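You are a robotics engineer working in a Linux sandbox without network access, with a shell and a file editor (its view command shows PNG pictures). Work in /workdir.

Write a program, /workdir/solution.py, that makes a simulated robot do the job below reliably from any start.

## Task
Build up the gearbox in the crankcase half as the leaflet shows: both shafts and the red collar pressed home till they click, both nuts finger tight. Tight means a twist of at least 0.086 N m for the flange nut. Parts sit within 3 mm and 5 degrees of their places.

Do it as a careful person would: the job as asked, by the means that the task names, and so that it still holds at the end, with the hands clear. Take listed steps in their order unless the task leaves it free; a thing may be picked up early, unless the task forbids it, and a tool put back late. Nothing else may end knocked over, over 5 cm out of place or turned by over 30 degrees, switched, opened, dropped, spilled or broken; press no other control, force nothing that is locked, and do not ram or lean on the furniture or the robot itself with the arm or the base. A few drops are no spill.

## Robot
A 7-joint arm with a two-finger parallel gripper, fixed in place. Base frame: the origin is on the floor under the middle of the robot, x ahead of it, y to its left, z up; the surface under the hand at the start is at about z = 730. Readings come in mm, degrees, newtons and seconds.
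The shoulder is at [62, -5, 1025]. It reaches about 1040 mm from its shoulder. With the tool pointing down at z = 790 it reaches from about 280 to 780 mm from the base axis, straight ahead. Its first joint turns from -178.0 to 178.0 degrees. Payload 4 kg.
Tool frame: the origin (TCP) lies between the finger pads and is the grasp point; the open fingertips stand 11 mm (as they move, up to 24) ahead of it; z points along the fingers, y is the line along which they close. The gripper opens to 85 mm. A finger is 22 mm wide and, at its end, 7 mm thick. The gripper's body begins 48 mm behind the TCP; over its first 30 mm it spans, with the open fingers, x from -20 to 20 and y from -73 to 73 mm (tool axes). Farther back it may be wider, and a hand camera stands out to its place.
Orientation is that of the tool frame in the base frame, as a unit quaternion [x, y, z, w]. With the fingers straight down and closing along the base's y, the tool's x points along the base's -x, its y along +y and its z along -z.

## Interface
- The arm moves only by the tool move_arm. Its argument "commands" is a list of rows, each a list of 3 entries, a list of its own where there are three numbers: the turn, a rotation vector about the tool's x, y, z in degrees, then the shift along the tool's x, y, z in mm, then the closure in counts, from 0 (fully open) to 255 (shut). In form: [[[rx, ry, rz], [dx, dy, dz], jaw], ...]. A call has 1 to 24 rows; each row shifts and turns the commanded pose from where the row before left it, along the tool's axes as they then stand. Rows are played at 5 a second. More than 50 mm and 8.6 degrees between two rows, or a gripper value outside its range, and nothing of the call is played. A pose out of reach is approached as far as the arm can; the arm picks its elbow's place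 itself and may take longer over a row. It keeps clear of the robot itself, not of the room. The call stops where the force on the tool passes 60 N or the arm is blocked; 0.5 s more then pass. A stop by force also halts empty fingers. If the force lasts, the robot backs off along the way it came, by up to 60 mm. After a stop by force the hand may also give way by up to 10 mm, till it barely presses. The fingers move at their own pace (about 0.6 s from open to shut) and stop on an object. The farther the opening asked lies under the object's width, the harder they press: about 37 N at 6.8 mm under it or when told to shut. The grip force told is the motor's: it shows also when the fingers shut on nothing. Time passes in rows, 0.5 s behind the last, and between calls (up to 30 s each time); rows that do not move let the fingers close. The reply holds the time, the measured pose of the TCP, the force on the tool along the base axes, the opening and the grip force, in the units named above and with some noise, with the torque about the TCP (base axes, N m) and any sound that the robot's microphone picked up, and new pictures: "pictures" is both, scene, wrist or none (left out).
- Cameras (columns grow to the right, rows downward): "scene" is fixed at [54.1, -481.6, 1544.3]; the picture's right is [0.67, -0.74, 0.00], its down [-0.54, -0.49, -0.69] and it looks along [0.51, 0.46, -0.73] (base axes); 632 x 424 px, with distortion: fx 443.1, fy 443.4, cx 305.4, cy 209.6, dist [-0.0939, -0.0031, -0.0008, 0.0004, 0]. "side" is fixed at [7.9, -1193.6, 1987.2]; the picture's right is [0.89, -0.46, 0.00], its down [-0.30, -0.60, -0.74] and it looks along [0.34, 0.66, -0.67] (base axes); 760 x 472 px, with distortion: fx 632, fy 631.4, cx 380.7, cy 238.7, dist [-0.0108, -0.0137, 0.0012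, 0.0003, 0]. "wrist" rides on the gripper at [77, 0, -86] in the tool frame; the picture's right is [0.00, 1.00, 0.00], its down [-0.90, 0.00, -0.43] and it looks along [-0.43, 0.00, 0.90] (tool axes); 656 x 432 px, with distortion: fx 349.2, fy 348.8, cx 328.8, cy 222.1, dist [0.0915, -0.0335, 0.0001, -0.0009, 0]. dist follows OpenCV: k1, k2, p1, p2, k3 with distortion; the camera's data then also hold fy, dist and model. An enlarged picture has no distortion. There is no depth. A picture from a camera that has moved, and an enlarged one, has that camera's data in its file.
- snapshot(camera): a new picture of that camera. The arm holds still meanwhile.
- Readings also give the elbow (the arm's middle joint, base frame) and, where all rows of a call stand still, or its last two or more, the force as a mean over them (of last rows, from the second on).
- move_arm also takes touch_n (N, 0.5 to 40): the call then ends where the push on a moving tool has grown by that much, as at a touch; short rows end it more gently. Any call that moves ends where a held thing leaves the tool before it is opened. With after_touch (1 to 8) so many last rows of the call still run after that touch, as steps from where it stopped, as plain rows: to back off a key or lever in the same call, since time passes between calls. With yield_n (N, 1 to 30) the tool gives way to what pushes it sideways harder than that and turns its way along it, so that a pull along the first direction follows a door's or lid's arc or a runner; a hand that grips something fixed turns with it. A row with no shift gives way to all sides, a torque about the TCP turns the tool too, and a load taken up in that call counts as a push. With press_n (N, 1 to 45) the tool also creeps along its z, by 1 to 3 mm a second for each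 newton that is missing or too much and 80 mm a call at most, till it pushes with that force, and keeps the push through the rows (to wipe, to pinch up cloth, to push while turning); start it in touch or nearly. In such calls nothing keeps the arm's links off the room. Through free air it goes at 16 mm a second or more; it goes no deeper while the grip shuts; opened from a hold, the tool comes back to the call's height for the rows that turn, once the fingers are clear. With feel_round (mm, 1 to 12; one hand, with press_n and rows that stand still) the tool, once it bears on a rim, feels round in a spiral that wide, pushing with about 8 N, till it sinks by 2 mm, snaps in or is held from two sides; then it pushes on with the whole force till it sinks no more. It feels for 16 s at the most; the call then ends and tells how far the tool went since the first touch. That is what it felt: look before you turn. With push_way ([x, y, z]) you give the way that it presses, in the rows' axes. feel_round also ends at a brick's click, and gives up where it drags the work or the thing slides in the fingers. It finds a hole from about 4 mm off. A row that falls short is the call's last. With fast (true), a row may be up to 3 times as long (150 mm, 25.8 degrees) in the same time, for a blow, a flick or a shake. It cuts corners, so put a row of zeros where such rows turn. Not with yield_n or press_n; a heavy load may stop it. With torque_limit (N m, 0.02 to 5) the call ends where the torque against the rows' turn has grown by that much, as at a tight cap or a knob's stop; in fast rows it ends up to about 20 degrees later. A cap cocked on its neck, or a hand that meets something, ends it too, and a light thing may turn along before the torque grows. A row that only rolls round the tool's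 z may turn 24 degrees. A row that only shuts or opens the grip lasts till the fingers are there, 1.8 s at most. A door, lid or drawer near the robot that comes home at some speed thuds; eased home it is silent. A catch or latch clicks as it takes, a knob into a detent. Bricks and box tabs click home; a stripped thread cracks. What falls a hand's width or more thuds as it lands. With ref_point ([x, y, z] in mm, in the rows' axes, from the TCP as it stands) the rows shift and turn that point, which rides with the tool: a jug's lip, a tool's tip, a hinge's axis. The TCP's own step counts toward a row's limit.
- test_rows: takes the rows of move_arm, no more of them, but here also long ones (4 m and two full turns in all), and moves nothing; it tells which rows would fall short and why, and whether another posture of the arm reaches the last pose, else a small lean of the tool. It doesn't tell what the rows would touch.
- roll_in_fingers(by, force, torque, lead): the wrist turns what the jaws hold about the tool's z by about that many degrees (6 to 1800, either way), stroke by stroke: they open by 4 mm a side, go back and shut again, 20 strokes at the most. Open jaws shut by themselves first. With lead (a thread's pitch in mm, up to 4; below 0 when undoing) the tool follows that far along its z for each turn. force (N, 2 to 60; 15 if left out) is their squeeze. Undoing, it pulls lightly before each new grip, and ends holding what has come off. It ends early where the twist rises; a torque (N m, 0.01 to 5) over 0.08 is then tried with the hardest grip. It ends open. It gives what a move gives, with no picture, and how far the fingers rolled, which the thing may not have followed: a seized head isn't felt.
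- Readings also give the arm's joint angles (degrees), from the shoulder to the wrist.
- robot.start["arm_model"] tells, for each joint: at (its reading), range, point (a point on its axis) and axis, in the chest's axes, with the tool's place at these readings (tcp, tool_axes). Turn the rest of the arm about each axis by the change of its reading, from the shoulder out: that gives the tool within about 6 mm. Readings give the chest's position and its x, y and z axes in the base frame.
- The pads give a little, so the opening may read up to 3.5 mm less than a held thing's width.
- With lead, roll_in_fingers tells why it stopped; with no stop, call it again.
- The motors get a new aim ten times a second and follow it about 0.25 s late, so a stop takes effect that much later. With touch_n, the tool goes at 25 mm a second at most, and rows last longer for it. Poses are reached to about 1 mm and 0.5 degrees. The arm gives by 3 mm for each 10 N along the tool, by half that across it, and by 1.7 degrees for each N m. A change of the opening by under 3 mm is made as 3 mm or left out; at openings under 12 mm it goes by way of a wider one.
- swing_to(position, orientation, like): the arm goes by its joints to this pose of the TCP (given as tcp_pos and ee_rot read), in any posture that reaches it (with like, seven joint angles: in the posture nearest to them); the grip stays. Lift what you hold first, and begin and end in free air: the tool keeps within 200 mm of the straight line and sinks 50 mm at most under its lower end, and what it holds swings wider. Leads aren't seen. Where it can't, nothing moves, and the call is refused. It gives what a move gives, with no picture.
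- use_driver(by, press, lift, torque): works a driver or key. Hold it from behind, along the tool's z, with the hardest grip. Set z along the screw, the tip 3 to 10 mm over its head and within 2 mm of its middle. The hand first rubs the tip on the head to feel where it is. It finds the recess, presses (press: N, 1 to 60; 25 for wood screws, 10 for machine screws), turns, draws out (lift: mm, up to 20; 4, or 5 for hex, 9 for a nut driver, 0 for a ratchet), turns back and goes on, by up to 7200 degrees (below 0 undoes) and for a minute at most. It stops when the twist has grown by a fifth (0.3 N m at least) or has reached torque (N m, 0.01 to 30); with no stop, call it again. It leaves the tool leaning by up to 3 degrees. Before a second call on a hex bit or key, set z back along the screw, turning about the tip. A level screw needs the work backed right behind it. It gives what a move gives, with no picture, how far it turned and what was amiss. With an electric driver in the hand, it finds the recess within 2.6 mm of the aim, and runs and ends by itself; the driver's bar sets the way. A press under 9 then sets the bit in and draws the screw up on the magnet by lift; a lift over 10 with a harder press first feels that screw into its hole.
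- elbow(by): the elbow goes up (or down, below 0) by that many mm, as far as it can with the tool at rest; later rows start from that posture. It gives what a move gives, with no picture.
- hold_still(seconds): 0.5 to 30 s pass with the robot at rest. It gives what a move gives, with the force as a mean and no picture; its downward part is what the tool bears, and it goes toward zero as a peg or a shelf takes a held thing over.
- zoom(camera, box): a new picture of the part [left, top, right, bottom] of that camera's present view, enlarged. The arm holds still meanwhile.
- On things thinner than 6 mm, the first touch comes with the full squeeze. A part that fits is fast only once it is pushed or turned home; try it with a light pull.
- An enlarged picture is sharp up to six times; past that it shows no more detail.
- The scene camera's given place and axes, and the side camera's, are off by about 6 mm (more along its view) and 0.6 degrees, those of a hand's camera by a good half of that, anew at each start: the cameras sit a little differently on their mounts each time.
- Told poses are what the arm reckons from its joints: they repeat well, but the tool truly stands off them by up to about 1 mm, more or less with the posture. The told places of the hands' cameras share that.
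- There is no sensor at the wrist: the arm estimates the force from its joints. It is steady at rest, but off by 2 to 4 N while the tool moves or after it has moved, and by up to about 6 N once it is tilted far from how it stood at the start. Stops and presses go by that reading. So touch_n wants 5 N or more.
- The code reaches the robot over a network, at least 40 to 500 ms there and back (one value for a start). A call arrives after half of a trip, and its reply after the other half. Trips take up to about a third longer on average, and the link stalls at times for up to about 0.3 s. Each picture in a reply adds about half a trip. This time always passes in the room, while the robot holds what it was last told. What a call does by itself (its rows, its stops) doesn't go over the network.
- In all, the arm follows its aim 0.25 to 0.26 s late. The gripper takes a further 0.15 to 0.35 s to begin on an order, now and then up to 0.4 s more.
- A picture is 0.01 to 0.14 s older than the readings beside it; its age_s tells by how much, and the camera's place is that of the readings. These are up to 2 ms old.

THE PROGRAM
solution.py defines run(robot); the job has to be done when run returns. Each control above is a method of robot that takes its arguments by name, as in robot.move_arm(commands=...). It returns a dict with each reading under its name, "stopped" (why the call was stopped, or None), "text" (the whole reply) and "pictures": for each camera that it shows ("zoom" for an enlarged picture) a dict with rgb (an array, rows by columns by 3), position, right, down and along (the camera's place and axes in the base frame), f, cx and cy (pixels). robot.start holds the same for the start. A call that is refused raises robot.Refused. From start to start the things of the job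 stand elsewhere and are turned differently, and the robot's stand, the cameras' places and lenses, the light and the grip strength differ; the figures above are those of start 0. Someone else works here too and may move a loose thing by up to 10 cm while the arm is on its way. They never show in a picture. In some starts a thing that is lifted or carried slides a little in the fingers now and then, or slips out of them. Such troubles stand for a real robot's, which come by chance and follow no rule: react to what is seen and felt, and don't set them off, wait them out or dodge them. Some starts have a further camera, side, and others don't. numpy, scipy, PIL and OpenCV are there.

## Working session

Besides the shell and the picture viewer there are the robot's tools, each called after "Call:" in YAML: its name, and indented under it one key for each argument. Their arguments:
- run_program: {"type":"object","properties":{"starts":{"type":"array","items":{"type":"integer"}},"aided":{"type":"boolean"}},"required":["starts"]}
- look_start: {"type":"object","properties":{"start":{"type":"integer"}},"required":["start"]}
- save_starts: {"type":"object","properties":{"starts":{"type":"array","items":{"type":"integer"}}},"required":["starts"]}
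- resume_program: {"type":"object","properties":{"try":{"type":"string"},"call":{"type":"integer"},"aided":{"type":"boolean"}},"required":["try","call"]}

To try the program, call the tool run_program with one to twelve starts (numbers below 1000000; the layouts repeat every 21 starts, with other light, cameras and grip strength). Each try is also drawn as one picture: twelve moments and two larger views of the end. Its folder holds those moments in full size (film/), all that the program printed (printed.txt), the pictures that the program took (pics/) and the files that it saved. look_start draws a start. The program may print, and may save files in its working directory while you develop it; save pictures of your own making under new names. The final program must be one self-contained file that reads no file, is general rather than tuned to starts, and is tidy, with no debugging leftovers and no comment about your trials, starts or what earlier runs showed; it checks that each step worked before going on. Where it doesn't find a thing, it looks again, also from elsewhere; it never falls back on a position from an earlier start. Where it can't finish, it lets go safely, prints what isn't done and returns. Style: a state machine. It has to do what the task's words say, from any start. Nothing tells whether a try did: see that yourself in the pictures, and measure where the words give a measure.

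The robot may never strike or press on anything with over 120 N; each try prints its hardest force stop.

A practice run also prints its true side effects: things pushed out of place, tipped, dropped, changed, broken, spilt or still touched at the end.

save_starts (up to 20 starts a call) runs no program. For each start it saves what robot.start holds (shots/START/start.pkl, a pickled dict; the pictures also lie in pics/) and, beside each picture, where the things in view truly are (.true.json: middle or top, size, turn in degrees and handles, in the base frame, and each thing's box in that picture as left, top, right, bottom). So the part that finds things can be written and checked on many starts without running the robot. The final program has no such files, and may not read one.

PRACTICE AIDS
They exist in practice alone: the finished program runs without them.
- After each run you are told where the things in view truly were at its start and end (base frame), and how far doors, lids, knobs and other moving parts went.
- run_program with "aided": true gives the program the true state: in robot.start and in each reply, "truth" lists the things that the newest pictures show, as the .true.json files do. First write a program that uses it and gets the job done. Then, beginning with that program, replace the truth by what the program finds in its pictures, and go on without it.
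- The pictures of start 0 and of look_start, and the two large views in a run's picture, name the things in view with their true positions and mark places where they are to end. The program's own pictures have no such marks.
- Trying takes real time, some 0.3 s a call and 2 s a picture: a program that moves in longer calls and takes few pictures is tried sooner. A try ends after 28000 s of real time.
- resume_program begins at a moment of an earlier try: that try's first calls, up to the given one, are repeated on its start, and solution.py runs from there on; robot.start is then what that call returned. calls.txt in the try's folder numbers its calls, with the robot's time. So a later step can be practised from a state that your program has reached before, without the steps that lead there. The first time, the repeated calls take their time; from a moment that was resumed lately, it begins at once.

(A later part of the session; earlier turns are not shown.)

```bash
cd /workdir && cat src/d_vision.py src/e_arm.py
```

```text
# ---------------------------------------------------------------- pictures

# Each colour is a line, with a width, in the plane of log(red / green) and log(blue / green),
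# both taken against the table's colour so that the light's cast drops out.
COLOURS = {
    "table": ((0.0, 0.0), (0.0, -0.08), 0.06),
    "grey": ((0.15, 0.12), (0.21, -0.02), 0.06),
    "dark": ((0.14, 0.16), (0.2, 0.05), 0.09),
    "red": ((0.68, -0.03), (1.22, -0.22), 0.18),
    "yellow": ((0.23, -0.35), (0.33, -1.25), 0.08),
    "bronze": ((0.36, -0.3), (0.63, -1.3), 0.09),
    "brass": ((0.22, -0.16), (0.29, -0.29), 0.06),
    "green": ((-0.12, -0.15), (-0.3, -0.36), 0.08),
    "blue": ((0.02, 0.36), (-0.2, 0.55), 0.1),
    "wood": ((0.34, -0.08), (0.42, -0.25), 0.08),
}
# Log(green) against the table's, from where a colour is ruled out to where it is allowed.
BRIGHTNESS = {"table": (-1.0, -0.7), "grey": (-0.6, -0.3), "dark": (0.4, 0.1)}
SHINY, GLARE = ("grey", "bronze", "brass"), (0.4, 0.55)
BURNT_OUT = 235, 250    # from where a channel of the picture tells less than there is
FAR = 9999


def shades(rgb):
    """Log(red / green), log(blue / green) and log(green) of colours."""
    red, green, blue = np.moveaxis(np.log(rgb.astype(np.float32) + 6), -1, 0)
    return np.stack([red - green, blue - green, green], axis=-1)


def sample(image, u, v):
    return cv2.remap(image, np.atleast_2d(u), np.atleast_2d(v), cv2.INTER_LINEAR)


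class View:
    """An undistorted picture with its camera."""

    def __init__(self, rgb, lens, pose, table_shade):
        self.rgb, self.lens, self.pose, self.table_shade = rgb, lens, pose, table_shade
        self.eye = pose[:3, 3]
        self.matrix = lens @ np.linalg.inv(pose)[:3]
        self.range = np.full(rgb.shape[:2], FAR, np.uint16)     # the depth up to which each pixel sees

    def project(self, points, pose=np.eye(4)):
        """Pixel columns, rows and depths of points given in a pose's frame, or in each of several."""
        matrix = np.tensordot(self.matrix, pose, (1, -2)).astype(np.float32)
        u, v, depth = np.tensordot(matrix, at_height(points, 1).astype(np.float32), (-1, 1))
        scale = 1 / np.maximum(depth, 1)
        return u * scale, v * scale, depth

    def sample(self, image, points, pose=np.eye(4)):
        u, v, _ = self.project(points, pose)
        return sample(image, u, v)

    def frames(self, u, v):
        return (u > 1) & (v > 1) & (u < self.rgb.shape[1] - 2) & (v < self.rgb.shape[0] - 2)

    def shows(self, points, pose=np.eye(4)):
        u, v, depth = self.project(points, pose)
        inside = self.frames(u, v)
        inside[inside] = depth[inside] < self.range[v[inside].astype(int), u[inside].astype(int)]
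        return inside

    def hide(self, points, pose):
        """Leaves out what a convex thing covers in the picture."""
        hull = cv2.convexHull(np.column_stack(self.project(points, pose)[:2]).astype(np.int32))
        cv2.fillConvexPoly(self.range, hull, 0)
        cv2.polylines(self.range, [hull], True, 0, int(3 * self.pixels_per_mm(pose[:3, 3])) + 2)

    def hide_behind(self, shape, pose):
        """Leaves out what lies behind a thing."""
        u, v, depth = self.project(shape.body[self.shows(shape.body, pose)], pose)
        ranges = np.full_like(self.range, FAR)
        np.minimum.at(ranges, (v.astype(int), u.astype(int)), (depth + 6).astype(np.uint16))
        size = 2 * int(1.3 * self.pixels_per_mm(carry(pose, shape.centre))) + 1
        self.range = np.minimum(self.range, cv2.erode(ranges, np.ones((size, size), np.uint8)))
        return self

    def pixels_per_mm(self, place):
        return self.lens[0, 0] / np.linalg.norm(place - self.eye)

    @lru_cache(64)
    def match(self, colour):
        """How well each pixel has the colour, from 0 to 255."""
        rgb = cv2.GaussianBlur(self.rgb, (0, 0), 0.6).astype(np.float32)
        shade, burnt = shades(rgb) - self.table_shade, ramp(rgb, *BURNT_OUT)
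        start, end, width = (np.array(value, np.float32) for value in COLOURS[colour])
        offset, line = shade[..., :2] - start, end - start
        miss = offset - np.clip(offset @ line / (line @ line), 0, 1)[..., None] * line
        miss[..., 0] -= np.clip(miss[..., 0], -0.25 * burnt[..., 0], 0)
        match = ramp(np.linalg.norm(miss, axis=-1), 2 * width, width)
        if colour in BRIGHTNESS:
            match *= ramp(shade[..., 2], *BRIGHTNESS[colour])
        if colour in SHINY:
            match = np.maximum(match, 0.85 * np.maximum(ramp(shade[..., 2], *GLARE), burnt[..., 1]))
        return (255 * match).astype(np.uint8)

    @lru_cache(16)
    def gradients(self, scale):
        """The structure tensor of the colours, evened out so that faint edges count too."""
        blur = 0.7 * 1.25 ** scale
        smooth = cv2.GaussianBlur(np.sqrt(self.rgb.astype(np.float32)), (0, 0), blur)
        gx, gy = (cv2.Sobel(smooth, -1, *order) * (blur / 8) for order in ((1, 0), (0, 1)))
        tensor = np.dstack([np.einsum("ijk,ijk->ij", a, b) for a, b in ((gx, gx), (gx, gy), (gy, gy))])
        level = cv2.GaussianBlur(tensor[..., 0] + tensor[..., 2], (0, 0), 4 * blur)
        return tensor / (level + 0.01)[..., None]

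    def aspect(self, shape, pose, most=400):
        eye = np.linalg.solve(pose, [*self.eye, 1])[:3]
        return Aspect(shape, eye, most, lambda points: self.shows(points, pose))

    def edge_score(self, aspect, poses, blur):
        """The mean strength of the picture's edges along the aspect's, at each pose."""
        if len(aspect.edges) < 20:
            return np.zeros(len(poses))
        u, v, _ = start = self.project(aspect.edges[:, :3], poses)
        du, dv, _ = np.subtract(self.project(aspect.edges[:, :3] + aspect.edges[:, 3:], poses), start)
        tensor = sample(self.gradients(max(round(np.log(blur / 0.7) / np.log(1.25)), 0)), u, v)
        across = tensor[..., 0] * dv * dv - 2 * tensor[..., 1] * du * dv + tensor[..., 2] * du * du
        return np.sqrt(np.maximum(across, 0) / (du * du + dv * dv + 1e-9)).mean(axis=1)

    def share(self, colour, points, poses):
        return self.sample(self.match(colour), points, poses).mean(axis=1) / 255

    def colour_score(self, aspect, poses):
        """How well the picture has all the aspect's colours in their places, at each pose."""
        shares = [self.share(colour, points, poses) for colour, points in aspect.patches.items()]
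        return np.prod(shares, axis=0) ** (1 / len(shares)) if shares else np.zeros(len(poses))

    def rough_score(self, aspect, poses, on_table):
        """A quick score for many poses: only those with the right colours have their edges tried."""
        score = self.colour_score(aspect, poses)
        if on_table:
            score *= 0.3 + 0.7 * self.share("table", aspect.surround, poses)
        good = score > 0.15
        if good.any():
            blur = self.pixels_per_mm(self.eye * [1, 1, 0] + TABLE * UP) * (1 if on_table else 1.3)
            score[good] *= 0.5 * on_table + self.edge_score(aspect, poses[good], blur)
        return score * good


@dataclass
class Match:
    """A pose of a shape, and how well the pictures' edges, its colours and free table round it bear it out."""
    pose: np.ndarray
    edges: float
    colours: float
    free: float

    @property
    def score(self):
        return self.edges + self.colours + self.free


def varied(pose, centre, changes):
    """The pose shifted along its own axes, and turned about a point of the thing, by each row of changes."""
    steps = np.tile(np.eye(4), (len(changes), 1, 1))
    steps[:, :3, :3] = Rotation.from_rotvec(changes[:, 3:], degrees=True).as_matrix()
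    steps[:, :3, 3] = centre + changes[:, :3] - steps[:, :3, :3] @ centre
    return pose @ steps


def maximise(score, spread, rounds=14, count=120):
    """A cross-entropy search that prefers small changes. Gives the best change found."""
    random = np.random.default_rng(0)
    free = np.flatnonzero(spread)
    best, root = np.zeros(len(free)), np.diag(spread[free])
    changes = np.zeros((count, len(spread)))
    for _ in range(rounds):
        tries = best + random.standard_normal((count, len(free))) @ root.T
        tries[0] = best
        changes[:, free] = tries
        elite = tries[np.argsort(0.012 * np.sum((tries / spread[free]) ** 2, axis=1) - score(changes))[:count // 8]]
        steps = elite - best
        root = np.linalg.cholesky(0.8 * steps.T @ steps / len(steps) + 0.2 * root @ root.T)
        best = elite.mean(axis=0)
    changes[0, free] = best
    return changes[0]


def fit(shape, pose, views, spread, blurs=(0.5, 0.15), pivot=None):
    """Refines a pose, from coarse to fine.

    The spread tells how far it may be off along and about its own x, y and z.
    """
    spread, pivot = np.array(spread, float), shape.centre if pivot is None else pivot
    for blur in blurs:
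        seen = [(view, view.aspect(shape, pose), blur * view.pixels_per_mm(pose[:3, 3])) for view in views]

        def scores(changes):
            poses = varied(pose, pivot, changes)
            return np.mean([(view.edge_score(aspect, poses, pixels), view.colour_score(aspect, poses))
                            for view, aspect, pixels in seen], axis=0)

        change = maximise(lambda changes: [1, 0.5] @ scores(changes), spread)[None]
        edges, colours = scores(change)[:, 0]
        pose, spread = varied(pose, pivot, change)[0], spread / 3
    free = np.mean([view.share("table", aspect.surround, pose[None]) for view, aspect, _ in seen])
    return Match(pose, edges, colours, free)


def laid(shape, rests, places):
    """For each way of lying, the poses that have the shape's middle over the places."""
    for rest in rests:
        poses = np.tile(rest, (len(places), 1, 1))
        poses[:, :3, 3] += places - carry(rest, shape.centre) * [1, 1, 0]
        yield poses


def search(shape, batches, views, count, on_table=True):
    """Tries batches of poses that differ only in place. Gives the best few that lie apart."""
    found, aspects = [], {}
    for poses in filter(len, batches):
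        up = tuple(poses[0, 2, :3].round(3))
        if up not in aspects:
            aspects[up] = Aspect(shape, shape.centre + 400 * np.array(up), 48)
        middles, (totals, weights) = carry(poses, shape.centre)[:, 0], np.zeros((2, len(poses)))
        for view in views:
            shown = np.flatnonzero(view.frames(*view.project(middles)[:2]))
            for chunk in np.array_split(shown, len(shown) // 4000 + 1) if len(shown) else ():
                weight = ramp(view.shows(aspects[up].edges[:12, :3], poses[chunk]).mean(axis=1), 0.5, 1) ** 2
                totals[chunk] += weight * view.rough_score(aspects[up], poses[chunk], on_table)
                weights[chunk] += weight
        totals /= np.maximum(weights, 0.7)
        found += [(totals[index], poses[index].copy()) for index in np.argsort(-totals)[:50 * count] if totals[index]]
    best, apart = [], np.clip(shape.radius, 10, 25)
    for _, pose in sorted(found, key=lambda entry: -entry[0]):
        if all(np.linalg.norm(carry(pose, shape.centre) - carry(other, shape.centre)) > apart for other in best):
            best.append(pose)
            if len(best) == count:
                break
    return best

# ---------------------------------------------------------------- the arm

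SHOULDER = np.array([60.0, 0.0, 1025.0])
UPPER_ARM, FOREARM, WRIST_TO_TCP = 420.8, 314.3, 309.5
FOLDED, REACH = 280.0, 723.0    # from the shoulder to the wrist, a little short of the elbow's ends
SAFE_HEIGHT = TABLE + 145       # above all that stands in the work area
PALM = 48.0                     # behind the TCP
PAD = 11.0                      # half a finger's width
FINGER = 7.5                    # a finger's thickness at its end
WIDE_OPEN = 85.0
OVERVIEW = (125, 0, 530, 270)   # the middle of what open fingers leave free of the hand camera's picture
HALVES = (0, 0, 405, 270), (251, 0, 656, 270)
SIGHT_ANGLE = 11.5              # between the tool's z and the middle of the overview


class Slipped(Exception):
    """The held part has left the fingers."""


class Blocked(Exception):
    """The arm did not get where it was sent."""


def fingertip(width):
    """How far the fingertips stand ahead of the TCP at an opening."""
    return float(np.interp(width, [18.5, 35, 60, 85], [24.2, 22.8, 18.9, 10.8]))


def hand_axes(bearing, pitch=0.0):
    """Fingers down, the camera's side towards the bearing, the fingers swung to that side by the pitch."""
    return turn(z=bearing) @ turn(y=-pitch) @ np.diag([1.0, -1.0, -1.0])


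def loft(near, far, step):
    """Points on the near end and the sides of a block between two rectangles (x, x, y, y, z)."""
    near, far = np.array(near, float), np.array(far, float)
    sizes = near[1] - near[0], near[3] - near[2], near[4] - far[4]
    a, b, c = np.meshgrid(*(np.linspace(0, 1, int(size // step) + 2) for size in sizes))
    outer = (a % 1 == 0) | (b % 1 == 0) | (c == 0)
    x0, x1, y0, y1, z = (near + c[outer, None] * (far - near)).T
    return np.column_stack([x0 + a[outer] * (x1 - x0), y0 + b[outer] * (y1 - y0), z])


def finger_points(width):
    """Points on the finger on the tool's +y side and on its links."""
    tip, half = fingertip(width), width / 2
    return np.vstack([loft((-PAD, PAD, half, half + FINGER, tip), (-PAD, PAD, half, half + FINGER, tip - 7), 8),
                      loft((-PAD, PAD, half, half + 14, tip - 7), (-PAD, PAD, half, half + 14, tip - 38), 9),
                      loft((-14, 14, half, half + 30, tip - 42), (-20, 20, 10, 72, -80), 11)])


@lru_cache
def hand_points(width):
    """Points on the fingers, the gripper's body, the wrist and the camera, in the tool frame."""
    finger = finger_points(width)
    return np.vstack([finger, finger * [1, -1, 1],
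                      loft((-20, 20, -20, 20, -PALM), (-20, 20, -42, 42, -84), 9),
                      loft((-56, 40, -20, 20, -83), (-56, 40, -40, 40, -125), 14),
                      loft((-42, 80, -42, 42, -131), (-44, 60, -44, 44, -200), 20),
                      loft((64, 99, -16, 16, -81), (40, 99, -16, 16, -115), 12)])


def azimuth(place):
    return heading(place - SHOULDER)


def strain(poses):
    """How near the arm comes to the end of its reach or of a wrist joint at each pose; over 1 is beyond."""
    arm = poses[:, :3, 3] - WRIST_TO_TCP * poses[:, :3, 2] - SHOULDER
    span = np.linalg.norm(arm, axis=1)
    at_wrist = np.arccos(np.clip((FOREARM ** 2 + span ** 2 - UPPER_ARM ** 2) / (2 * FOREARM * span), -1, 1))
    dip = at_wrist - np.arcsin(arm[:, 2] / span)
    forearm = Rotation.from_euler("ZY", np.column_stack([np.arctan2(arm[:, 1], arm[:, 0]), dip + np.pi / 2]))
    hand = forearm.inv() * Rotation.from_matrix(poses[:, :3, :3] @ turn(z=180))
    twist, bend, roll = hand.as_euler("ZYZ", degrees=True).T
    return np.max([1 + (span - REACH) / 100, 1 + (FOLDED - span) / 100,
                   abs(twist) / 100, abs(bend - 66) / 46, abs(roll) / 150], axis=0)


def within_reach(pose):
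    """The pose, leaned outward about the TCP as far as the arm needs to reach it."""
    place = pose[:3, 3]
    across = turn(z=azimuth(place))[:, 1]
    for lean in range(60):
        axes = turn(*(-lean * across)) @ pose[:3, :3]
        if np.linalg.norm(place - WRIST_TO_TCP * axes[:, 2] - SHOULDER) <= REACH + 2:
            break
    return pose_of(place, axes)


def round_the_base(pose):
    """A pose as azimuth, distance, height, bearing and lean, in which a swing round the base is smooth."""
    place = pose[:3, 3]
    axes = turn(z=-azimuth(place)) @ pose[:3, :3]
    lean = turn_between(-UP, axes[:, 2])
    return np.array([azimuth(place), np.linalg.norm((place - SHOULDER)[:2]), place[2],
                     heading(lean.T @ axes[:, 0]), *Rotation.from_matrix(lean).as_rotvec(degrees=True)[:2]])


def from_round_the_base(values):
    angle, distance, z, bearing, *lean = values
    place = SHOULDER * [1, 1, 0] + turn(z=angle) @ [distance, 0, z]
    return pose_of(place, turn(z=angle) @ turn(*lean) @ hand_axes(bearing))


def step_between(start, end):
    """The turn, about the start's axes, and the shift, along the base's, from one pose to another."""
    return Rotation.from_matrix(start[:3, :3].T @ end[:3, :3]).as_rotvec(degrees=True), end[:3, 3] - start[:3, 3]


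def told_camera(picture):
    axes = np.column_stack([picture["right"], picture["down"], picture["along"]])
    return pose_of(picture["position"], Rotation.from_matrix(axes).as_matrix())


class Arm:
    """Moves the hand and takes its pictures."""

    def __init__(self, robot):
        self.robot = robot
        self.jaw = 0
        self.load = None                # points on the held part, in the tool frame
        self.held_width = 0.0
        self.hang = 0.0                 # how far under the TCP the load may swing
        self.clicked = False
        self.table_shade = None
        self.read(robot.start)
        self.wide = robot.start["pictures"]["wrist"]
        self.mount = np.linalg.inv(self.pose) @ told_camera(self.wide)
        self.mount_error = np.eye(4)    # from the told camera to the true one
        self.frame_shift = np.zeros(3)  # from the camera's told places to the frame of the TCP's readings

    def read(self, reply):
        self.pose = pose_of(reply["tcp_pos"], Rotation.from_quat(reply["ee_rot"]).as_matrix())
        self.width = reply["gripper_width"]
        self.clicked |= "snap" in str(reply.get("heard"))
        if self.load is not None and (self.width < self.held_width - 5 or "left the tool" in str(reply["stopped"])):
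            self.load = None
            raise Slipped
        return reply

    def play(self, poses, rest=0, **options):
        """Moves through the poses, then stands for some rows. Tells why it was stopped, if it was."""
        rows, at = [], self.pose
        for pose in poses:
            turned, shift = step_between(at, pose)
            count = int(max(np.linalg.norm(shift) / 49, np.linalg.norm(turned) / 8.5)) + 1
            for index in range(count):
                axes = at[:3, :3] @ turn(*(turned * index / count))
                rows.append([(turned / count).tolist(), (axes.T @ shift / count).tolist(), self.jaw])
            at = pose
        rows += [[[0, 0, 0], [0, 0, 0], self.jaw]] * rest
        for first in range(0, len(rows), 24):
            reply = self.read(self.robot.move_arm(commands=rows[first:first + 24], **options))
            if reply["stopped"] or "out of reach" in reply["text"]:
                return reply["stopped"] or "out of reach"
        return None

    def line(self, goal, step, **options):
        """Moves straight to a pose in rows of a given length."""
        turned, shift = step_between(self.pose, goal)
        count = int(np.linalg.norm(shift) / step) + 1
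        place, axes = self.pose[:3, 3], self.pose[:3, :3]
        return self.play([within_reach(pose_of(place + shift * share, axes @ turn(*(turned * share))))
                          for share in np.arange(1, count + 1) / count], **options)

    def off(self, goal):
        """How far the hand is from a pose, a degree counting as two millimetres."""
        turned, shift = step_between(self.pose, goal)
        return max(np.linalg.norm(shift), 2 * np.linalg.norm(turned))

    def settle(self, goal, tolerance):
        """Corrects the hand's pose in free air."""
        for _ in range(4):
            if self.off(goal) < tolerance:
                break
            self.play([goal], rest=1)

    def approach(self, goal, gap, tolerance):
        """Comes down, ready to stop at a touch, and settles a gap above a pose."""
        near = within_reach(shifted(goal, UP * gap))
        for _ in range(2):
            self.line(near, 10, touch_n=9)
            if self.off(near) < 4:
                return self.settle(near, tolerance)
        raise Blocked

    def downward(self, force):
        """The options that make a move push straight down."""
        return {"press_n": force, "push_way": (-UP @ self.pose[:3, :3]).tolist()}

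    def push(self, force, rows=4, **options):
        return self.play([], rest=rows, **self.downward(force), **options)

    def above(self, pose):
        """The pose raised till the hand and its load clear everything."""
        lowest = carry(pose, hand_points(round(self.width)))[:, 2].min()
        if self.load is not None:
            lowest = min(lowest, carry(pose, self.load)[:, 2].min(), pose[2, 3] - self.hang)
        return shifted(pose, UP * max(SAFE_HEIGHT - lowest, 0))

    def rise(self):
        top = self.above(self.pose)
        for _ in range(4):
            height = top[2, 3] - self.pose[2, 3]
            if height < 4:
                return
            lifts = [lift for lift in (3, 8, 16, 30, 55, 90, 125) if lift < height] + [height]
            self.play([within_reach(shifted(top, UP * (lift - height))) for lift in lifts])
        raise Blocked

    def unwind(self):
        """Swings the arm into its plain posture: elbow up, wrist in the middle of its range."""
        self.rise()
        angle = np.clip(azimuth(self.pose[:3, 3]), -20, 20)
        goal = from_round_the_base([angle, 400, 1040, 0, 0, 0])
        self.read(self.robot.swing_to(position=goal[:3, 3].tolist(), like=[angle, 15, 0, 92, 0, 73, 0],
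                                      orientation=Rotation.from_matrix(goal[:3, :3]).as_quat().tolist()))

    def travel(self, goal):
        """Goes up, then round the base to a pose, or to the safe height over it."""
        self.rise()
        goal = within_reach(self.above(goal))
        for _ in range(2):
            start, end = round_the_base(self.pose), round_the_base(goal)
            change = end - start
            way = np.linalg.norm([np.radians(change[0]) * max(start[1], end[1]), *change[1:3]])
            count = int(max(way / 40, np.linalg.norm([change[0] + change[3], *change[4:]]) / 8)) + 1
            self.play([within_reach(self.above(from_round_the_base(start + change * share)))
                       for share in np.arange(1, count + 1) / count], rest=2)
            if self.off(goal) < 5:
                return
        raise Blocked

    def open(self, width):
        self.load = None
        jaw = int(round(np.interp(width, [0, 17.9, 34.7, 52.1, 68.9, WIDE_OPEN], [255, 200, 150, 100, 50, 0])))
        if jaw != self.jaw:
            self.jaw = jaw
            self.play([], rest=1)

    def shut(self):
        self.open(0)

    def picture(self, box):
        return self.robot.zoom(camera="wrist", box=[int(round(edge)) for edge in box])["pictures"]["zoom"]

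    def close_up(self, place, radius):
        """An enlarged picture of a ball round a place."""
        x, y, z, _ = np.linalg.solve(self.pose @ self.mount @ self.mount_error, [*place, 1])
        rows, columns = self.wide["rgb"].shape[:2]
        half = np.clip(self.wide["f"] * radius * np.linalg.norm([x, y, z]) / z ** 2, 36, rows / 2)
        u = np.clip(self.wide["cx"] + self.wide["f"] * x / z, 1.5 * half, columns - 1.5 * half)
        v = np.clip(self.wide["cy"] + self.wide["f"] * y / z, half, rows - half)
        return self.picture([u - 1.5 * half, v - half, u + 1.5 * half, v + half])

    def view(self, picture):
        lens = np.array([[picture["f"], 0, picture["cx"]], [0, picture["f"], picture["cy"]], [0, 0, 1]])
        pose = shifted(told_camera(picture), self.frame_shift) @ self.mount_error
        return View(picture["rgb"], lens, pose, self.table_shade)

    def past_the_fingers(self, picture):
        """A view of a picture just taken, without what the fingers and their load cover."""
        view = self.view(picture)
        for side in (1, -1):
            finger = finger_points(self.width) * [1, side, 1]
            view.hide(finger[finger[:, 2] > -PALM], self.pose)
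        if self.load is not None:
            view.hide(self.load, self.pose)
        return view

    def looking_at(self, place, distance, bearing=0.0, pitch=0.0):
        """The pose that has the camera at a distance from a place. The bearing counts from the place's azimuth."""
        poses = []
        for lean in sorted(range(-30, 60, 2), key=abs):
            axes = turn(z=azimuth(place)) @ turn(y=-lean) @ hand_axes(bearing, pitch)
            sight = axes @ turn(y=-SIGHT_ANGLE)[:, 2]
            poses.append(self.above(pose_of(place - distance * sight - axes @ self.mount[:3, 3], axes)))
        return poses[np.argmin(np.maximum(strain(np.array(poses)), 1))]

    def look(self, *sight):
        self.travel(self.looking_at(*sight))

    def align_frames(self, poses, pictures):
        """Finds the steady offset between the readings of the TCP and of the camera from pictures taken at rest."""
        poses, told = np.array(poses), np.array([picture["position"] for picture in pictures])

        def misfit(x):
            return [*(carry(poses, x[None, :3])[:, 0] - told - [*x[3:], 0]).ravel(), *(0.01 * x[3:])]

        x = least_squares(misfit, [*self.mount[:3, 3], 0, 0]).x
        self.mount[:3, 3], self.frame_shift = x[:3], np.array([*x[3:], 0])
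```

```bash
cd /workdir && cat src/f_bench.py src/g_plan.py src/h_find.py
```

```text
# ---------------------------------------------------------------- the table

CELL = 2.0
CORNER = np.array([100.0, -800.0])
CELLS = (500, 800)
LOW = 12.0                              # the height of small loose things
MARGINS = {10: 0.0, 6: 0.7, 2: 2.5}     # room to the sides of the hand, and what making do with it costs


def cells_of(points):
    index = np.rint((points[..., :2] - CORNER) / CELL).astype(int)
    return np.clip(index[..., 0], 0, CELLS[0] - 1), np.clip(index[..., 1], 0, CELLS[1] - 1)


def widened(image, by):
    size = 2 * int(by / CELL) + 1
    return cv2.dilate(image.astype(np.float32), cv2.getStructuringElement(cv2.MORPH_ELLIPSE, (size, size)))


def inwards(mask):
    """How far each cell lies inside a mask."""
    return CELL * cv2.distanceTransform(mask.astype(np.uint8), cv2.DIST_L2, 5)


def heights_of(things):
    """The height map of shapes at their poses."""
    heights = np.zeros(CELLS, np.float32)
    for shape, pose in things:
        points = carry(pose, shape.body)
        np.maximum.at(heights, cells_of(points), points[:, 2] - TABLE)
    return ndimage.grey_closing(heights, 2)


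def table_shade_in(views):
    """The colour that most of the table's middle has."""
    places = at_height(square_grid(230, 6) + [560, 50], TABLE)
    found = np.vstack([shades(view.sample(view.rgb, places)[0])[view.shows(places)] for view in views])
    shade = np.median(found, axis=0)
    for _ in range(3):
        distances = np.linalg.norm(found[:, :2] - shade[:2], axis=1)
        shade = np.median(found[distances <= max(0.06, np.quantile(distances, 0.2))], axis=0)
    return shade


class Bench:
    """Tells which cells of the table are taken. What has not been seen counts as taken."""

    def __init__(self):
        self.places = at_height(np.indices(CELLS).reshape(2, -1).T * CELL + CORNER, TABLE)
        self.taken = np.ones(CELLS, bool)

    def update(self, views):
        free, seen = np.zeros((2, *CELLS))
        for view in views:
            shown = view.shows(self.places).reshape(CELLS)
            u, v, _ = (values.reshape(CELLS) for values in view.project(self.places))
            free += shown & (sample(view.match("table"), u, v) > 127)
            seen += shown
        blobs, _ = ndimage.label(np.where(seen > 0, free < 0.45 * seen, self.taken))
        self.taken = (blobs > 0) & (np.bincount(blobs.ravel())[blobs] > 10)

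    def off_the_table(self):
        """The cells just beyond the table's right and near edges, where nothing is in the hand's way."""
        areas, _ = ndimage.label(inwards(~self.taken) > 5)
        widest = np.uint8(areas == np.argmax(np.bincount(areas.ravel())[1:]) + 1)
        outside = cv2.fillConvexPoly(widest, cv2.convexHull(cv2.findNonZero(widest)), 1) == 0
        right, near, _, _ = cv2.boundingRect(widest)
        rows, columns = np.indices(CELLS)
        return outside & (inwards(outside) < 80) & ((rows < near + 10) | (columns < right + 10))

    def without(self, shape, pose):
        return self.taken & (widened(heights_of([(shape, pose)]) > 0, 5) == 0)

    def occupied(self, deepest, step):
        """The places on a grid that lie on a thing, and no deeper than given inside its outline."""
        near = (widened(self.taken, 8) > 0) & (inwards(self.taken) < deepest)
        grid = np.zeros(CELLS, bool)
        grid[::int(step / CELL), ::int(step / CELL)] = True
        places = self.places[(near & grid).ravel()]
        return places[(places[:, 0] > 240) & (np.linalg.norm(places - SHOULDER, axis=1) < 1060)]

    def free_spot(self, radius, near):
        """A place within easy reach with free table round it."""
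        room = np.minimum(inwards(~self.taken).ravel(), radius + 50)
        reach = np.linalg.norm((self.places - SHOULDER)[:, :2], axis=1)
        return self.places[np.argmax(room - abs(reach - np.clip(reach, 380, 620))
                                     - 0.02 * np.linalg.norm(self.places - near, axis=1))]


class Relief:
    """How high things stand: known ones by their shapes, small ones as low, broad ones as rising inwards."""

    def __init__(self, taken, things):
        known = heights_of(things)
        unknown = taken & (widened(known > 0, 10) == 0)
        broad = widened(inwards(unknown) > 34, 34) > 0
        heights = np.where(known > 0, known, (LOW + 1) * taken + np.minimum(2 * inwards(broad), 47))
        self.levels = {margin: widened(heights, margin) + TABLE + 1.5 for margin in MARGINS}

    def rises(self, poses, points):
        """For each margin, how far the points have to rise from each pose to be clear."""
        points = carry(poses, points)
        cells = cells_of(points)
        return {margin: np.maximum((level[cells] - points[..., 2]).max(axis=1), 0)
                for margin, level in self.levels.items()}


def rested(shape, poses, grounds, support):
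    """Poses that differ only in place, let down onto each of some height maps; those that would topple are left out."""
    points = carry(poses, thinned(shape.body, 250))
    cells, heights = cells_of(points), points[..., 2] - TABLE
    sides = (points[0] - carry(poses[0], shape.centre))[:, :2] @ Circle(1).trace(1)[1].T > -3
    found, last = [], -FAR
    for ground in grounds:
        rises = (ground[cells] - heights).max(axis=1)
        borne = support[cells] + 3 > heights + rises[:, None]
        found.append(shifted(poses, np.outer(rises, UP))[(borne @ sides).all(axis=1) & (rises > last + 1)])
        last = rises
    return np.vstack(found)


# ---------------------------------------------------------------- grasps

PLAY, NARROW_PLAY = 9.0, 4.0    # how much wider than a part the fingers open
PITCHES = (0, 7, 14, 21, 28, 36, 45, 52, 58, -10, -20, -32, -45, -52, -58)
RAKE_WIDTH = 60


@dataclass
class Grasp:
    hand: np.ndarray
    pose: np.ndarray    # of the part, with the end that is taken on top
    play: float
    cost: float


@dataclass
class Release:
    pose: np.ndarray    # in which the part is to end
    rise: float         # how far above it the fingers let go
    cost: float


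def effort(hands):
    """What it costs to have the hand at each pose: little in the middle of the arm's range, endless beyond."""
    strains = strain(hands)
    return np.where((strains < 1) & (hands[:, 2, 2] < -0.45), 3 * ramp(strains, 0.8, 1) + strains / 4, np.inf)


def upward_along_pads(hands):
    """The shift, in the plane of the pads, that raises each hand by one millimetre."""
    lines = hands[..., :3, 1]
    return (UP - lines * lines[..., 2:]) / (1 - lines[..., 2:] ** 2)


def plain_tries(part):
    """Rows of a spin and a roll of the closing line, a pitch about it and an offset across the pads."""
    spins, rolls = ((0, 180), (-5, -2.5, 0, 2.5, 5)) if part is BRIDGE else (range(0, 360, 15), (0,))
    return np.array([(spin, roll, pitch, -np.sign(pitch) * PAD * share)
                     for spin, roll, pitch in product(spins, rolls, PITCHES)
                     for share in ((0, 0.4, 0.7, 1) if pitch else (0,))])


def thorough_tries(part, count):
    random = np.random.default_rng(0)
    spins = random.choice([0, 180], count) if part is BRIDGE else random.uniform(0, 360, count)
    return np.column_stack([spins, random.normal(0, 7, count), random.normal(0, 22, count),
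                            random.uniform(-PAD, PAD, count)])


def grasps_on(part, pose, tries):
    """Hand poses with the pads as far down over a part's hold as is of use, and their costs."""
    middle, axis = carry(pose, UP * np.mean(part.hold))[0], pose[:3, 2]
    first = 0 if part is BRIDGE else heading(pose[2, :3])       # so that one of the lines is level
    lines = Rotation.from_euler("ZX", tries[:, :2] + [first, 0], degrees=True).apply([0, 1, 0]) @ pose[:3, :3].T
    levels = unit(np.cross(lines, -UP))
    frames = np.stack([levels, lines, np.cross(levels, lines)], axis=-1)
    _, roll, pitch, aside = tries.T
    sin, cos, tip = np.sin(np.radians(pitch)), np.cos(np.radians(pitch)), fingertip(part.width)
    depth = abs(axis @ frames) @ [min(part.width / 2, 10), 0, np.ptp(part.hold) / 2]
    places = np.column_stack([-tip * sin - aside * cos, 0 * depth, depth - tip * cos - PAD * abs(sin)])
    hands = np.tile(np.eye(4), (len(tries), 1, 1))
    hands[:, :3, :3] = frames @ Rotation.from_euler("y", pitch[:, None], degrees=True).as_matrix()
    hands[:, :3, 3] = middle + np.einsum("nij,nj->ni", frames, places)
    askew, lean = angle_between(hands[:, :3, 2], -axis), angle_between(hands[:, :3, 2], -UP)
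    costs = (askew / 25) ** 2 + (lean / 30) ** 2 + (roll / 4) ** 2 + 0.5 * (pitch < 0) + abs(aside) / 50
    usable = (abs(lines[:, 2]) < 0.55) & (askew < (95 if part.reversible else 180)) & (lean < 63)
    return hands[usable], costs[usable]


def contact(part, in_hands):
    """Along what length both pads bear on the part at each of its poses in the hand."""
    low, high = part.hold
    x, _, z = np.moveaxis(carry(in_hands, np.outer(np.linspace(low, high, 30), UP)), -1, 0)
    depth = fingertip(part.width) - z - part.width / 2 * abs(in_hands[:, 1, 2:3])
    return (high - low) * np.mean(ramp(abs(x), PAD, PAD - 4) * ramp(depth, 0, 0.5) * (depth < 36), axis=1)


def squared_up(part, hand, pose):
    """A part's pose in the hand once the pads have shut on it."""
    in_hand = np.linalg.inv(hand) @ pose
    axes = in_hand[:3, :3]
    across = axes[1] * [part is not BRIDGE, 1, 0]
    axes = turn_between(axes @ across, [0, 1, 0]) @ axes
    if part is not BRIDGE:
        axes = axes @ turn(z=heading(across) - 90)
    middle = UP * np.mean(part.hold)
    return pose_of(carry(in_hand, middle)[0] * [1, 0, 1] - axes @ middle, axes)


def plan_grasps(part, pose, relief, narrow=False, count=60000):
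    """For each firm way of holding a part, the best grasp that clears all else; the best of them first."""
    play, tries = (NARROW_PLAY, thorough_tries(part, count)) if narrow else (PLAY, plain_tries(part))
    points = hand_points(round(part.width + play)) + UP * (fingertip(part.width) - fingertip(part.width + play))
    ways = (pose, upside_down(part.shape, pose))[:1 + part.reversible]
    full = min(np.ptp(part.hold) - 2, 22)
    grasps, kinds = [], {}
    for way, some in product(ways, np.array_split(tries, len(tries) // 1000 + 1)):
        hands, costs = grasps_on(part, way, some)
        hopeful = relief.rises(hands, points[::12])[min(MARGINS)] < np.ptp(part.hold) + 10
        hands, costs = hands[hopeful], costs[hopeful]
        for margin, rises in relief.rises(hands, points).items() if len(hands) else ():
            clear = shifted(hands, rises[:, None] * upward_along_pads(hands))
            lengths = contact(part, np.linalg.inv(clear) @ way)
            totals = costs + effort(clear) + MARGINS[margin] + 6 * ramp(lengths, full, 0)
            grasps += [Grasp(clear[index], way, play, totals[index])
                       for index in np.flatnonzero((lengths > 0.35 * full) & (totals < np.inf))]
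    for grasp in sorted(grasps, key=lambda grasp: grasp.cost)[:3000]:
        kinds.setdefault(tuple((squared_up(part, grasp.hand, grasp.pose) * [9, 9, 9, 0.3]).round().ravel()), grasp)
    return list(kinds.values())


def plan_release(part, in_hand, targets, costs, relief, slack):
    """Of the poses that a held part may end in, the best one over which the hand has room within the slack, or None."""
    hands = targets @ np.linalg.inv(in_hand)
    costs = costs + effort(hands) + effort(shifted(hands, 60 * UP))
    usable = np.flatnonzero(np.isfinite(costs))
    points = np.vstack([hand_points(round(part.width + play)) for play in ((PLAY,) if part.bore else (0, PLAY))])
    releases = [Release(targets[index], rise, costs[index] + MARGINS[margin] + rise / 10)
                for margin, rises in relief.rises(hands[usable], points).items()
                for index, rise in zip(usable, rises) if rise <= slack]
    return min(releases, key=lambda release: release.cost, default=None)


@lru_cache
def landings(part):
    """Poses in which a part may be let go on the table, the base being towards -x, and their costs.

    It should come to stand upright. Failing that it lies on its side, with its top aslant towards the base.
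    """
    shape, poses, costs = part.shape, [], []
    tipping = np.degrees(np.arctan2(shape.radius - 1, shape.height / 2))
    tilts = [tilt for tilt in range(-36, 37, 12) if abs(tilt) < 0.6 * tipping and part not in SHAFTS]
    tilts += [sign * angle_between(side[:3, 2], UP) for side in rests_of(part)[1:2] for sign in (1, -1)]
    for tilt, spin in product(tilts, spun(20)):
        pose = spin @ on_the_table(shape, turn(y=tilt))
        middle = carry(pose, shape.centre)[0]
        poses.append(shifted(pose, middle * [-1, -1, 0]))
        costs.append(middle[2] - shape.centre[2] if abs(tilt) < 60 else 30 + abs(abs(heading(pose[:3, 2])) - 125) / 5)
    return np.array(poses), np.array(costs)


def plan_set_down(part, in_hand, spot, relief):
    poses, costs = landings(part)
    return plan_release(part, in_hand, pose_of(spot, turn(z=azimuth(spot))) @ poses, costs, relief, 8)


def way_out(shape, pose, depth_in_others):
    """Poses that lift a thing, each edged aside and tilted as far as it takes to clear what overhangs it."""
    start = middle = pose_of(carry(pose, shape.centre)[0])
    points, path = carry(np.linalg.inv(start) @ pose, thinned(shape.body, 300)), []

    def freedom(changes):
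        depths = depth_in_others(carry(varied(middle, np.zeros(3), changes), points))
        return -ramp(depths, -0.8, 1.5).sum(axis=1) / 30

    for _ in range(14):
        middle = shifted(middle, 2.5 * UP)
        if freedom(np.zeros((1, 6)))[0] < 0:
            change = maximise(freedom, np.array([1.5, 1.5, 0, 4, 4, 0]), rounds=5, count=64)
            middle = varied(middle, np.zeros(3), change[None])[0]
        path.append(middle @ np.linalg.inv(start) @ pose)
    return path


def plan_rake(part, pose, others):
    """The start and end of a stroke that draws a part over free table to where it can be taken, or None."""
    middle, points = carry(pose, part.shape.centre)[0], hand_points(RAKE_WIDTH)
    body = thinned(part.shape.body, 1500)
    own = Relief(np.zeros(CELLS, bool), [(part.shape, pose)])
    strokes = []
    for angle, length in product(range(-60, 61, 15), (35, 60, 85, 110)):
        bearing = azimuth(middle) + angle
        outward = turn(z=bearing)[:, 0]
        swing = wrapped(bearing + 90 - heading(pose[:3, 0]), 180) * (part is BRIDGE)    # it squares up to the fingers
        swept = np.array([pose_of(pose[:3, 3] - outward * (length - 10) * share, turn(z=swing * share) @ pose[:3, :3])
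                          for share in np.linspace(0.2, 1, 7)])
        cost = (others.rises(shifted(swept, 3 * UP), body)[2].max() / 3 + abs(swing) / 20
                + 4 * (not plan_grasps(part, swept[-1], others)) + length * (0.4 - np.cos(np.radians(angle))) / 40)
        for pitch in range(15, 60, 10):
            hand = pose_of(middle, hand_axes(bearing, pitch))
            hand[2, 3] += TABLE + 2.5 - carry(hand, points)[:, 2].min()
            behind = np.array([shifted(hand, outward * way) for way in range(0, 150, 3)])
            start = behind[np.argmin(own.rises(behind, points)[6])]
            hands = np.array([shifted(start, -outward * way) for way in np.linspace(0, length, 12)])
            strokes.append((cost + effort(hands).max() + others.rises(hands, points)[2].max() + pitch / 60,
                            start, hands[-1]))
    cost, start, end = min(strokes, key=lambda stroke: stroke[0])
    return (start, end) if cost < 16 else None


def bearing_hands(part, pose, random, count=4000):
    """Poses of the shut hand that bear on a part's top with the fingertips' lowest corner, and their costs."""
    body = carry(pose, part.shape.body)
    apart = np.linalg.norm((body - carry(pose, part.shape.centre))[:, :2], axis=1)
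    near = apart < part.bore / 2 + 5 + 10 * (part is BRIDGE)
    spots = random.choice(body[near & (body[:, 2] > body[near, 2].max() - 0.5)], count)
    angles = np.column_stack([random.uniform(0, 360, count), random.normal(0, 20, (count, 2)) + [0, 180]])
    hands = np.tile(np.eye(4), (count, 1, 1))
    hands[:, :3, :3] = Rotation.from_euler("ZYX", angles, degrees=True).as_matrix()
    corners = np.sign(-hands[:, 2, :3]) * [PAD, FINGER, fingertip(0)]
    hands[:, :3, 3] = spots - np.einsum("nij,nj->ni", hands[:, :3, :3], corners)
    return hands, effort(hands) + (angle_between(hands[:, :3, 2], -UP) / 25) ** 2


def plan_drag(part, pose, relief, depth_in_others, random):
    """The start and end of a stroke in which the shut fingers slide a part out of a corner, or None."""
    body, points = carry(pose, thinned(part.shape.body, 400)) + 1.5 * UP, hand_points(0)
    hands, costs = bearing_hands(part, pose, random)
    clear = np.flatnonzero((relief.rises(hands, points[::3])[2] < 1) & (costs < np.inf))[:300]
    hands, costs, strokes = hands[clear], costs[clear], []
    for bearing in range(0, 360, 20) if len(hands) else ():
        way, totals, ends = turn(z=bearing)[:, 0], costs, []
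        for length in range(0, 45, 4):
            totals = np.maximum(totals, costs + 5 * relief.rises(shifted(hands, length * way), points)[2])
            if totals.min() > 10 or np.mean(depth_in_others(body + length * way) > 0.8) > 0.02:
                break
            ends.append((totals.min(), hands[np.argmin(totals)], length))
        for cost, start, length in ends[:0:-5]:
            grasps = plan_grasps(part, shifted(pose, length * way), relief, narrow=True, count=8000)
            cost += (grasps[0].cost if grasps else 30 - length / 4) + random.uniform(0, 3)
            strokes.append((cost, start, shifted(start, (length + 2) * way)))
    return min(strokes, key=lambda stroke: stroke[0])[1:] if strokes else None


# ---------------------------------------------------------------- finding things

# How firmly the camera is kept to its told place and axes. Its roll can hardly be told from a turn of what it sees.
MOUNT_STIFFNESS = np.array([0.1, 0.1, 0.1, 3, 3, 10])


def views_of(shape, pose, views, most=2):
    """The views that show a thing from most nearly above."""
    middle = carry(pose, shape.centre)
    showing = [view for view in views if view.shows(middle)[0]]
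    return sorted(showing, key=lambda view: angle_between(view.eye - middle[0], UP))[:most]


def showing(shape, pose, views):
    """The views that show a thing nearly as fully as the best of them does."""
    shares = [view.shows(thinned(shape.body, 200), pose).mean() for view in views]
    return [view for view, share in zip(views, shares) if share > 0.7 * max(shares)]


def slack_on_table(pose, shift, spin):
    """The spread, along a thing's own axes, of sliding and spinning on the table."""
    upright = abs(pose[2, :3]) > 0.7
    return [*(shift * ~upright), *(spin * upright)]


def ranked(shape, poses, views, spin=5):
    """Fits a shape roughly at each pose; the best match first."""
    matches = [fit(shape, pose, seen, slack_on_table(pose, 2, spin), (1,))
               for pose in poses if (seen := views_of(shape, pose, views))]
    matches.sort(key=lambda match: -match.score)
    return [match for index, match in enumerate(matches)
            if all(np.linalg.norm(match.pose[:3, 3] - better.pose[:3, 3]) > 4 for better in matches[:index])]


def shown(places, views):
    return places[np.any([view.shows(places) for view in views], axis=0)]


def cases_in(shape, views, places):
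    poses = search(shape, laid(shape, spun(10), places), views, 3)
    return ranked(shape, [pose @ pose_of(axes=turn(z=spin)) for pose in poses for spin in range(-16, 17, 8)], views)


def blocks_in(views, bench):
    poses = search(BLOCK, laid(BLOCK, spun(6, 180), shown(bench.occupied(40, 4), views)), views, 3)
    return ranked(BLOCK, [pose @ pose_of([shift, 0, 0]) for pose in poses for shift in range(-21, 22, 7)], views)[:3]


def sightings(part, views, bench, anyhow):
    """Where the views may show a part: as it is laid out, or also lying any other way on the table."""
    shape = part.shape
    places = shown(bench.occupied(shape.radius + 4 + 10 * anyhow, 4 if part is BRIDGE else 2), views)
    poses = [block.pose @ socket for block in blocks_in(views, bench) for socket in SOCKETS] if part in SHAFTS else []
    for rest in rests_of(part)[:3 if anyhow else part not in SHAFTS]:
        spins = spun(10 if part is BRIDGE or abs(rest[2, 2]) < 0.5 else 360)
        poses += search(shape, laid(shape, spins @ rest, places), views, 4)
    return [match for match in ranked(shape, poses, views) if match.colours > 0.3]


def attitudes(part, steepest):
    """Poses in which a part may lean: its axis in all directions, and the bridge at all spins too."""
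    step = 20 if part is BRIDGE else 12
    return [on_the_table(part.shape, turn(z=bearing) @ turn(y=tilt) @ spin[:3, :3])
            for tilt in np.linspace(0, steepest, round(steepest / step) + 1)
            for bearing in np.linspace(0, 360, int(360 / step * np.sin(np.radians(tilt))) + 1, endpoint=False)
            for spin in spun(12 if part is BRIDGE else 360)]


def strays(part, views, places, grounds, on_edge):
    """Where the views may show a part that lies on one of some height maps, the lowest first; the likeliest first.

    Flat parts on edge look much like the case's rim, and are only looked for when asked.
    """
    shape, support = part.shape, widened(grounds[-1], 2)
    flat = shape.flat and not on_edge
    steepest = 40 if part is BRIDGE else 60 if flat else 90 if part.reversible else 180
    batches = (rested(shape, poses, grounds, support) for poses in laid(shape, attitudes(part, steepest), places))
    matches = [fit(shape, pose, seen, [2, 2, 2.5, 6, 6, 6], (1.3, 0.6))
               for pose in search(shape, batches, views, 10, on_table=False) if (seen := showing(shape, pose, views))]
    matches = [match for match in matches if not flat or angle_between(match.pose[:3, 2], UP) < 65]
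    return sorted(matches, key=lambda match: -match.edges * match.colours)


def identified(part, pose, views, spread):
    """The match of a part at a pose if close-ups show it there, and not one that looks like it."""
    def closely(shape, pose):
        return fit(shape, pose, views, [*spread[:5], 20 if shape is NUT.shape else spread[5]], (1, 0.4, 0.15))

    poses = [pose]
    if part is BRIDGE:
        poses.append(pose @ spun(180)[1])
    elif part is NUT:
        poses.append(upside_down(part.shape, pose))
    match = max((closely(part.shape, pose) for pose in poses), key=lambda match: match.score)
    rivals = [rival for group in LOOKALIKES if part in group for rival in group if rival is not part]
    if match.edges < 0.8 or match.colours < 0.5:
        return None
    return match if all(closely(rival.shape, pose).score < match.score for rival in rivals) else None


def in_the_fingers(part, pose, view):
    """A held part where a close-up shows it: near the pose expected, unless it has plainly slid or swung."""
    shape, spin, pivot = part.shape, 20 if part is NUT else 1, UP * np.mean(part.hold)

    def slid_from(pose):
        rough = fit(shape, pose, [view], [3.5, 1, 3.5, 0, 4, spin], (1.3, 0.6), pivot)
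        return fit(shape, rough.pose, [view], [1.5, 0.3, 1.5, 0, 2, spin / 4], (0.4, 0.15), pivot)

    kept = fit(shape, pose, [view], [1.2, 0.7, 1.2, 0, 0.6, spin], (0.7, 0.3, 0.15), pivot)
    others = [slid_from(pose)]
    if shape.slender and max(kept.edges, others[0].edges) < 0.95:
        others += map(slid_from, varied(pose, pivot, np.outer(np.linspace(-60, 60, 16), [0, 0, 0, 0, 1, 0])))
    other = max(others, key=lambda match: match.edges * match.colours)
    return other if other.edges > kept.edges + 0.06 else kept


def level_of(step, case, view, expected):
    """The height at which a view shows a step's part on its pin, or None."""
    levels = step.seat + np.arange(-4, 16, 0.25)
    shape = step.part.shape
    poses = case @ np.array([step.pose(level) for level in levels])
    aspect = view.aspect(shape, case @ step.pose(step.seat + 3))
    edges = view.edge_score(aspect, poses, 0.35 * view.pixels_per_mm(poses[0, :3, 3]))
    colours = view.colour_score(aspect, poses)
    best = np.argmax(edges + colours)
    like_the_case = list(shape.surfaces) == ["grey"]
    least = 0.72 if like_the_case and not expected else 0.55
    return levels[best] if edges[best] > least and colours[best] > 0.6 else None


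def as_seen_in(view, shape, rough):
    """The pose that a thing has in one view, whose camera may sit well off its told place."""
    poses = [rough @ pose_of(lift * UP, turn(z=spin)) for lift in range(-12, 13, 6) for spin in (-7, 0, 7)]
    matches = (fit(shape, pose, [view], [5, 5, 2, 0, 0, 3], (2, 1)) for pose in poses)
    return max(matches, key=lambda match: match.edges).pose


def calibration(shape, views, poses, mount_error):
    """The camera's mount error and the shape's one pose on the table, from its pose as each view has it."""
    told = [view.pose @ np.linalg.inv(mount_error) for view in views]
    points = [view.aspect(shape, pose, 60).edges[:, :3] for view, pose in zip(views, poses)]

    def unpacked(x):
        return pose_of(x[:3], turn(*x[3:6])), pose_of([*x[6:8], TABLE], turn(z=x[8]))

    def misfit(x):
        error, true = unpacked(x)
        misses = [MOUNT_STIFFNESS * x[:6]]
        for view, pose, camera, some in zip(views, poses, told, points):
            seen = carry(np.linalg.inv(view.pose) @ pose, some)
            meant = carry(np.linalg.inv(camera @ error) @ true, some)
            misses.append((meant[:, :2] * seen[:, 2:] / meant[:, 2:] - seen[:, :2]).ravel())
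        return np.concatenate(misses)

    result = least_squares(misfit, [0] * 6 + [*poses[0][:2, 3], heading(poses[0][:3, 0])])
    return *unpacked(result.x), np.sqrt(np.mean(result.fun ** 2))
```

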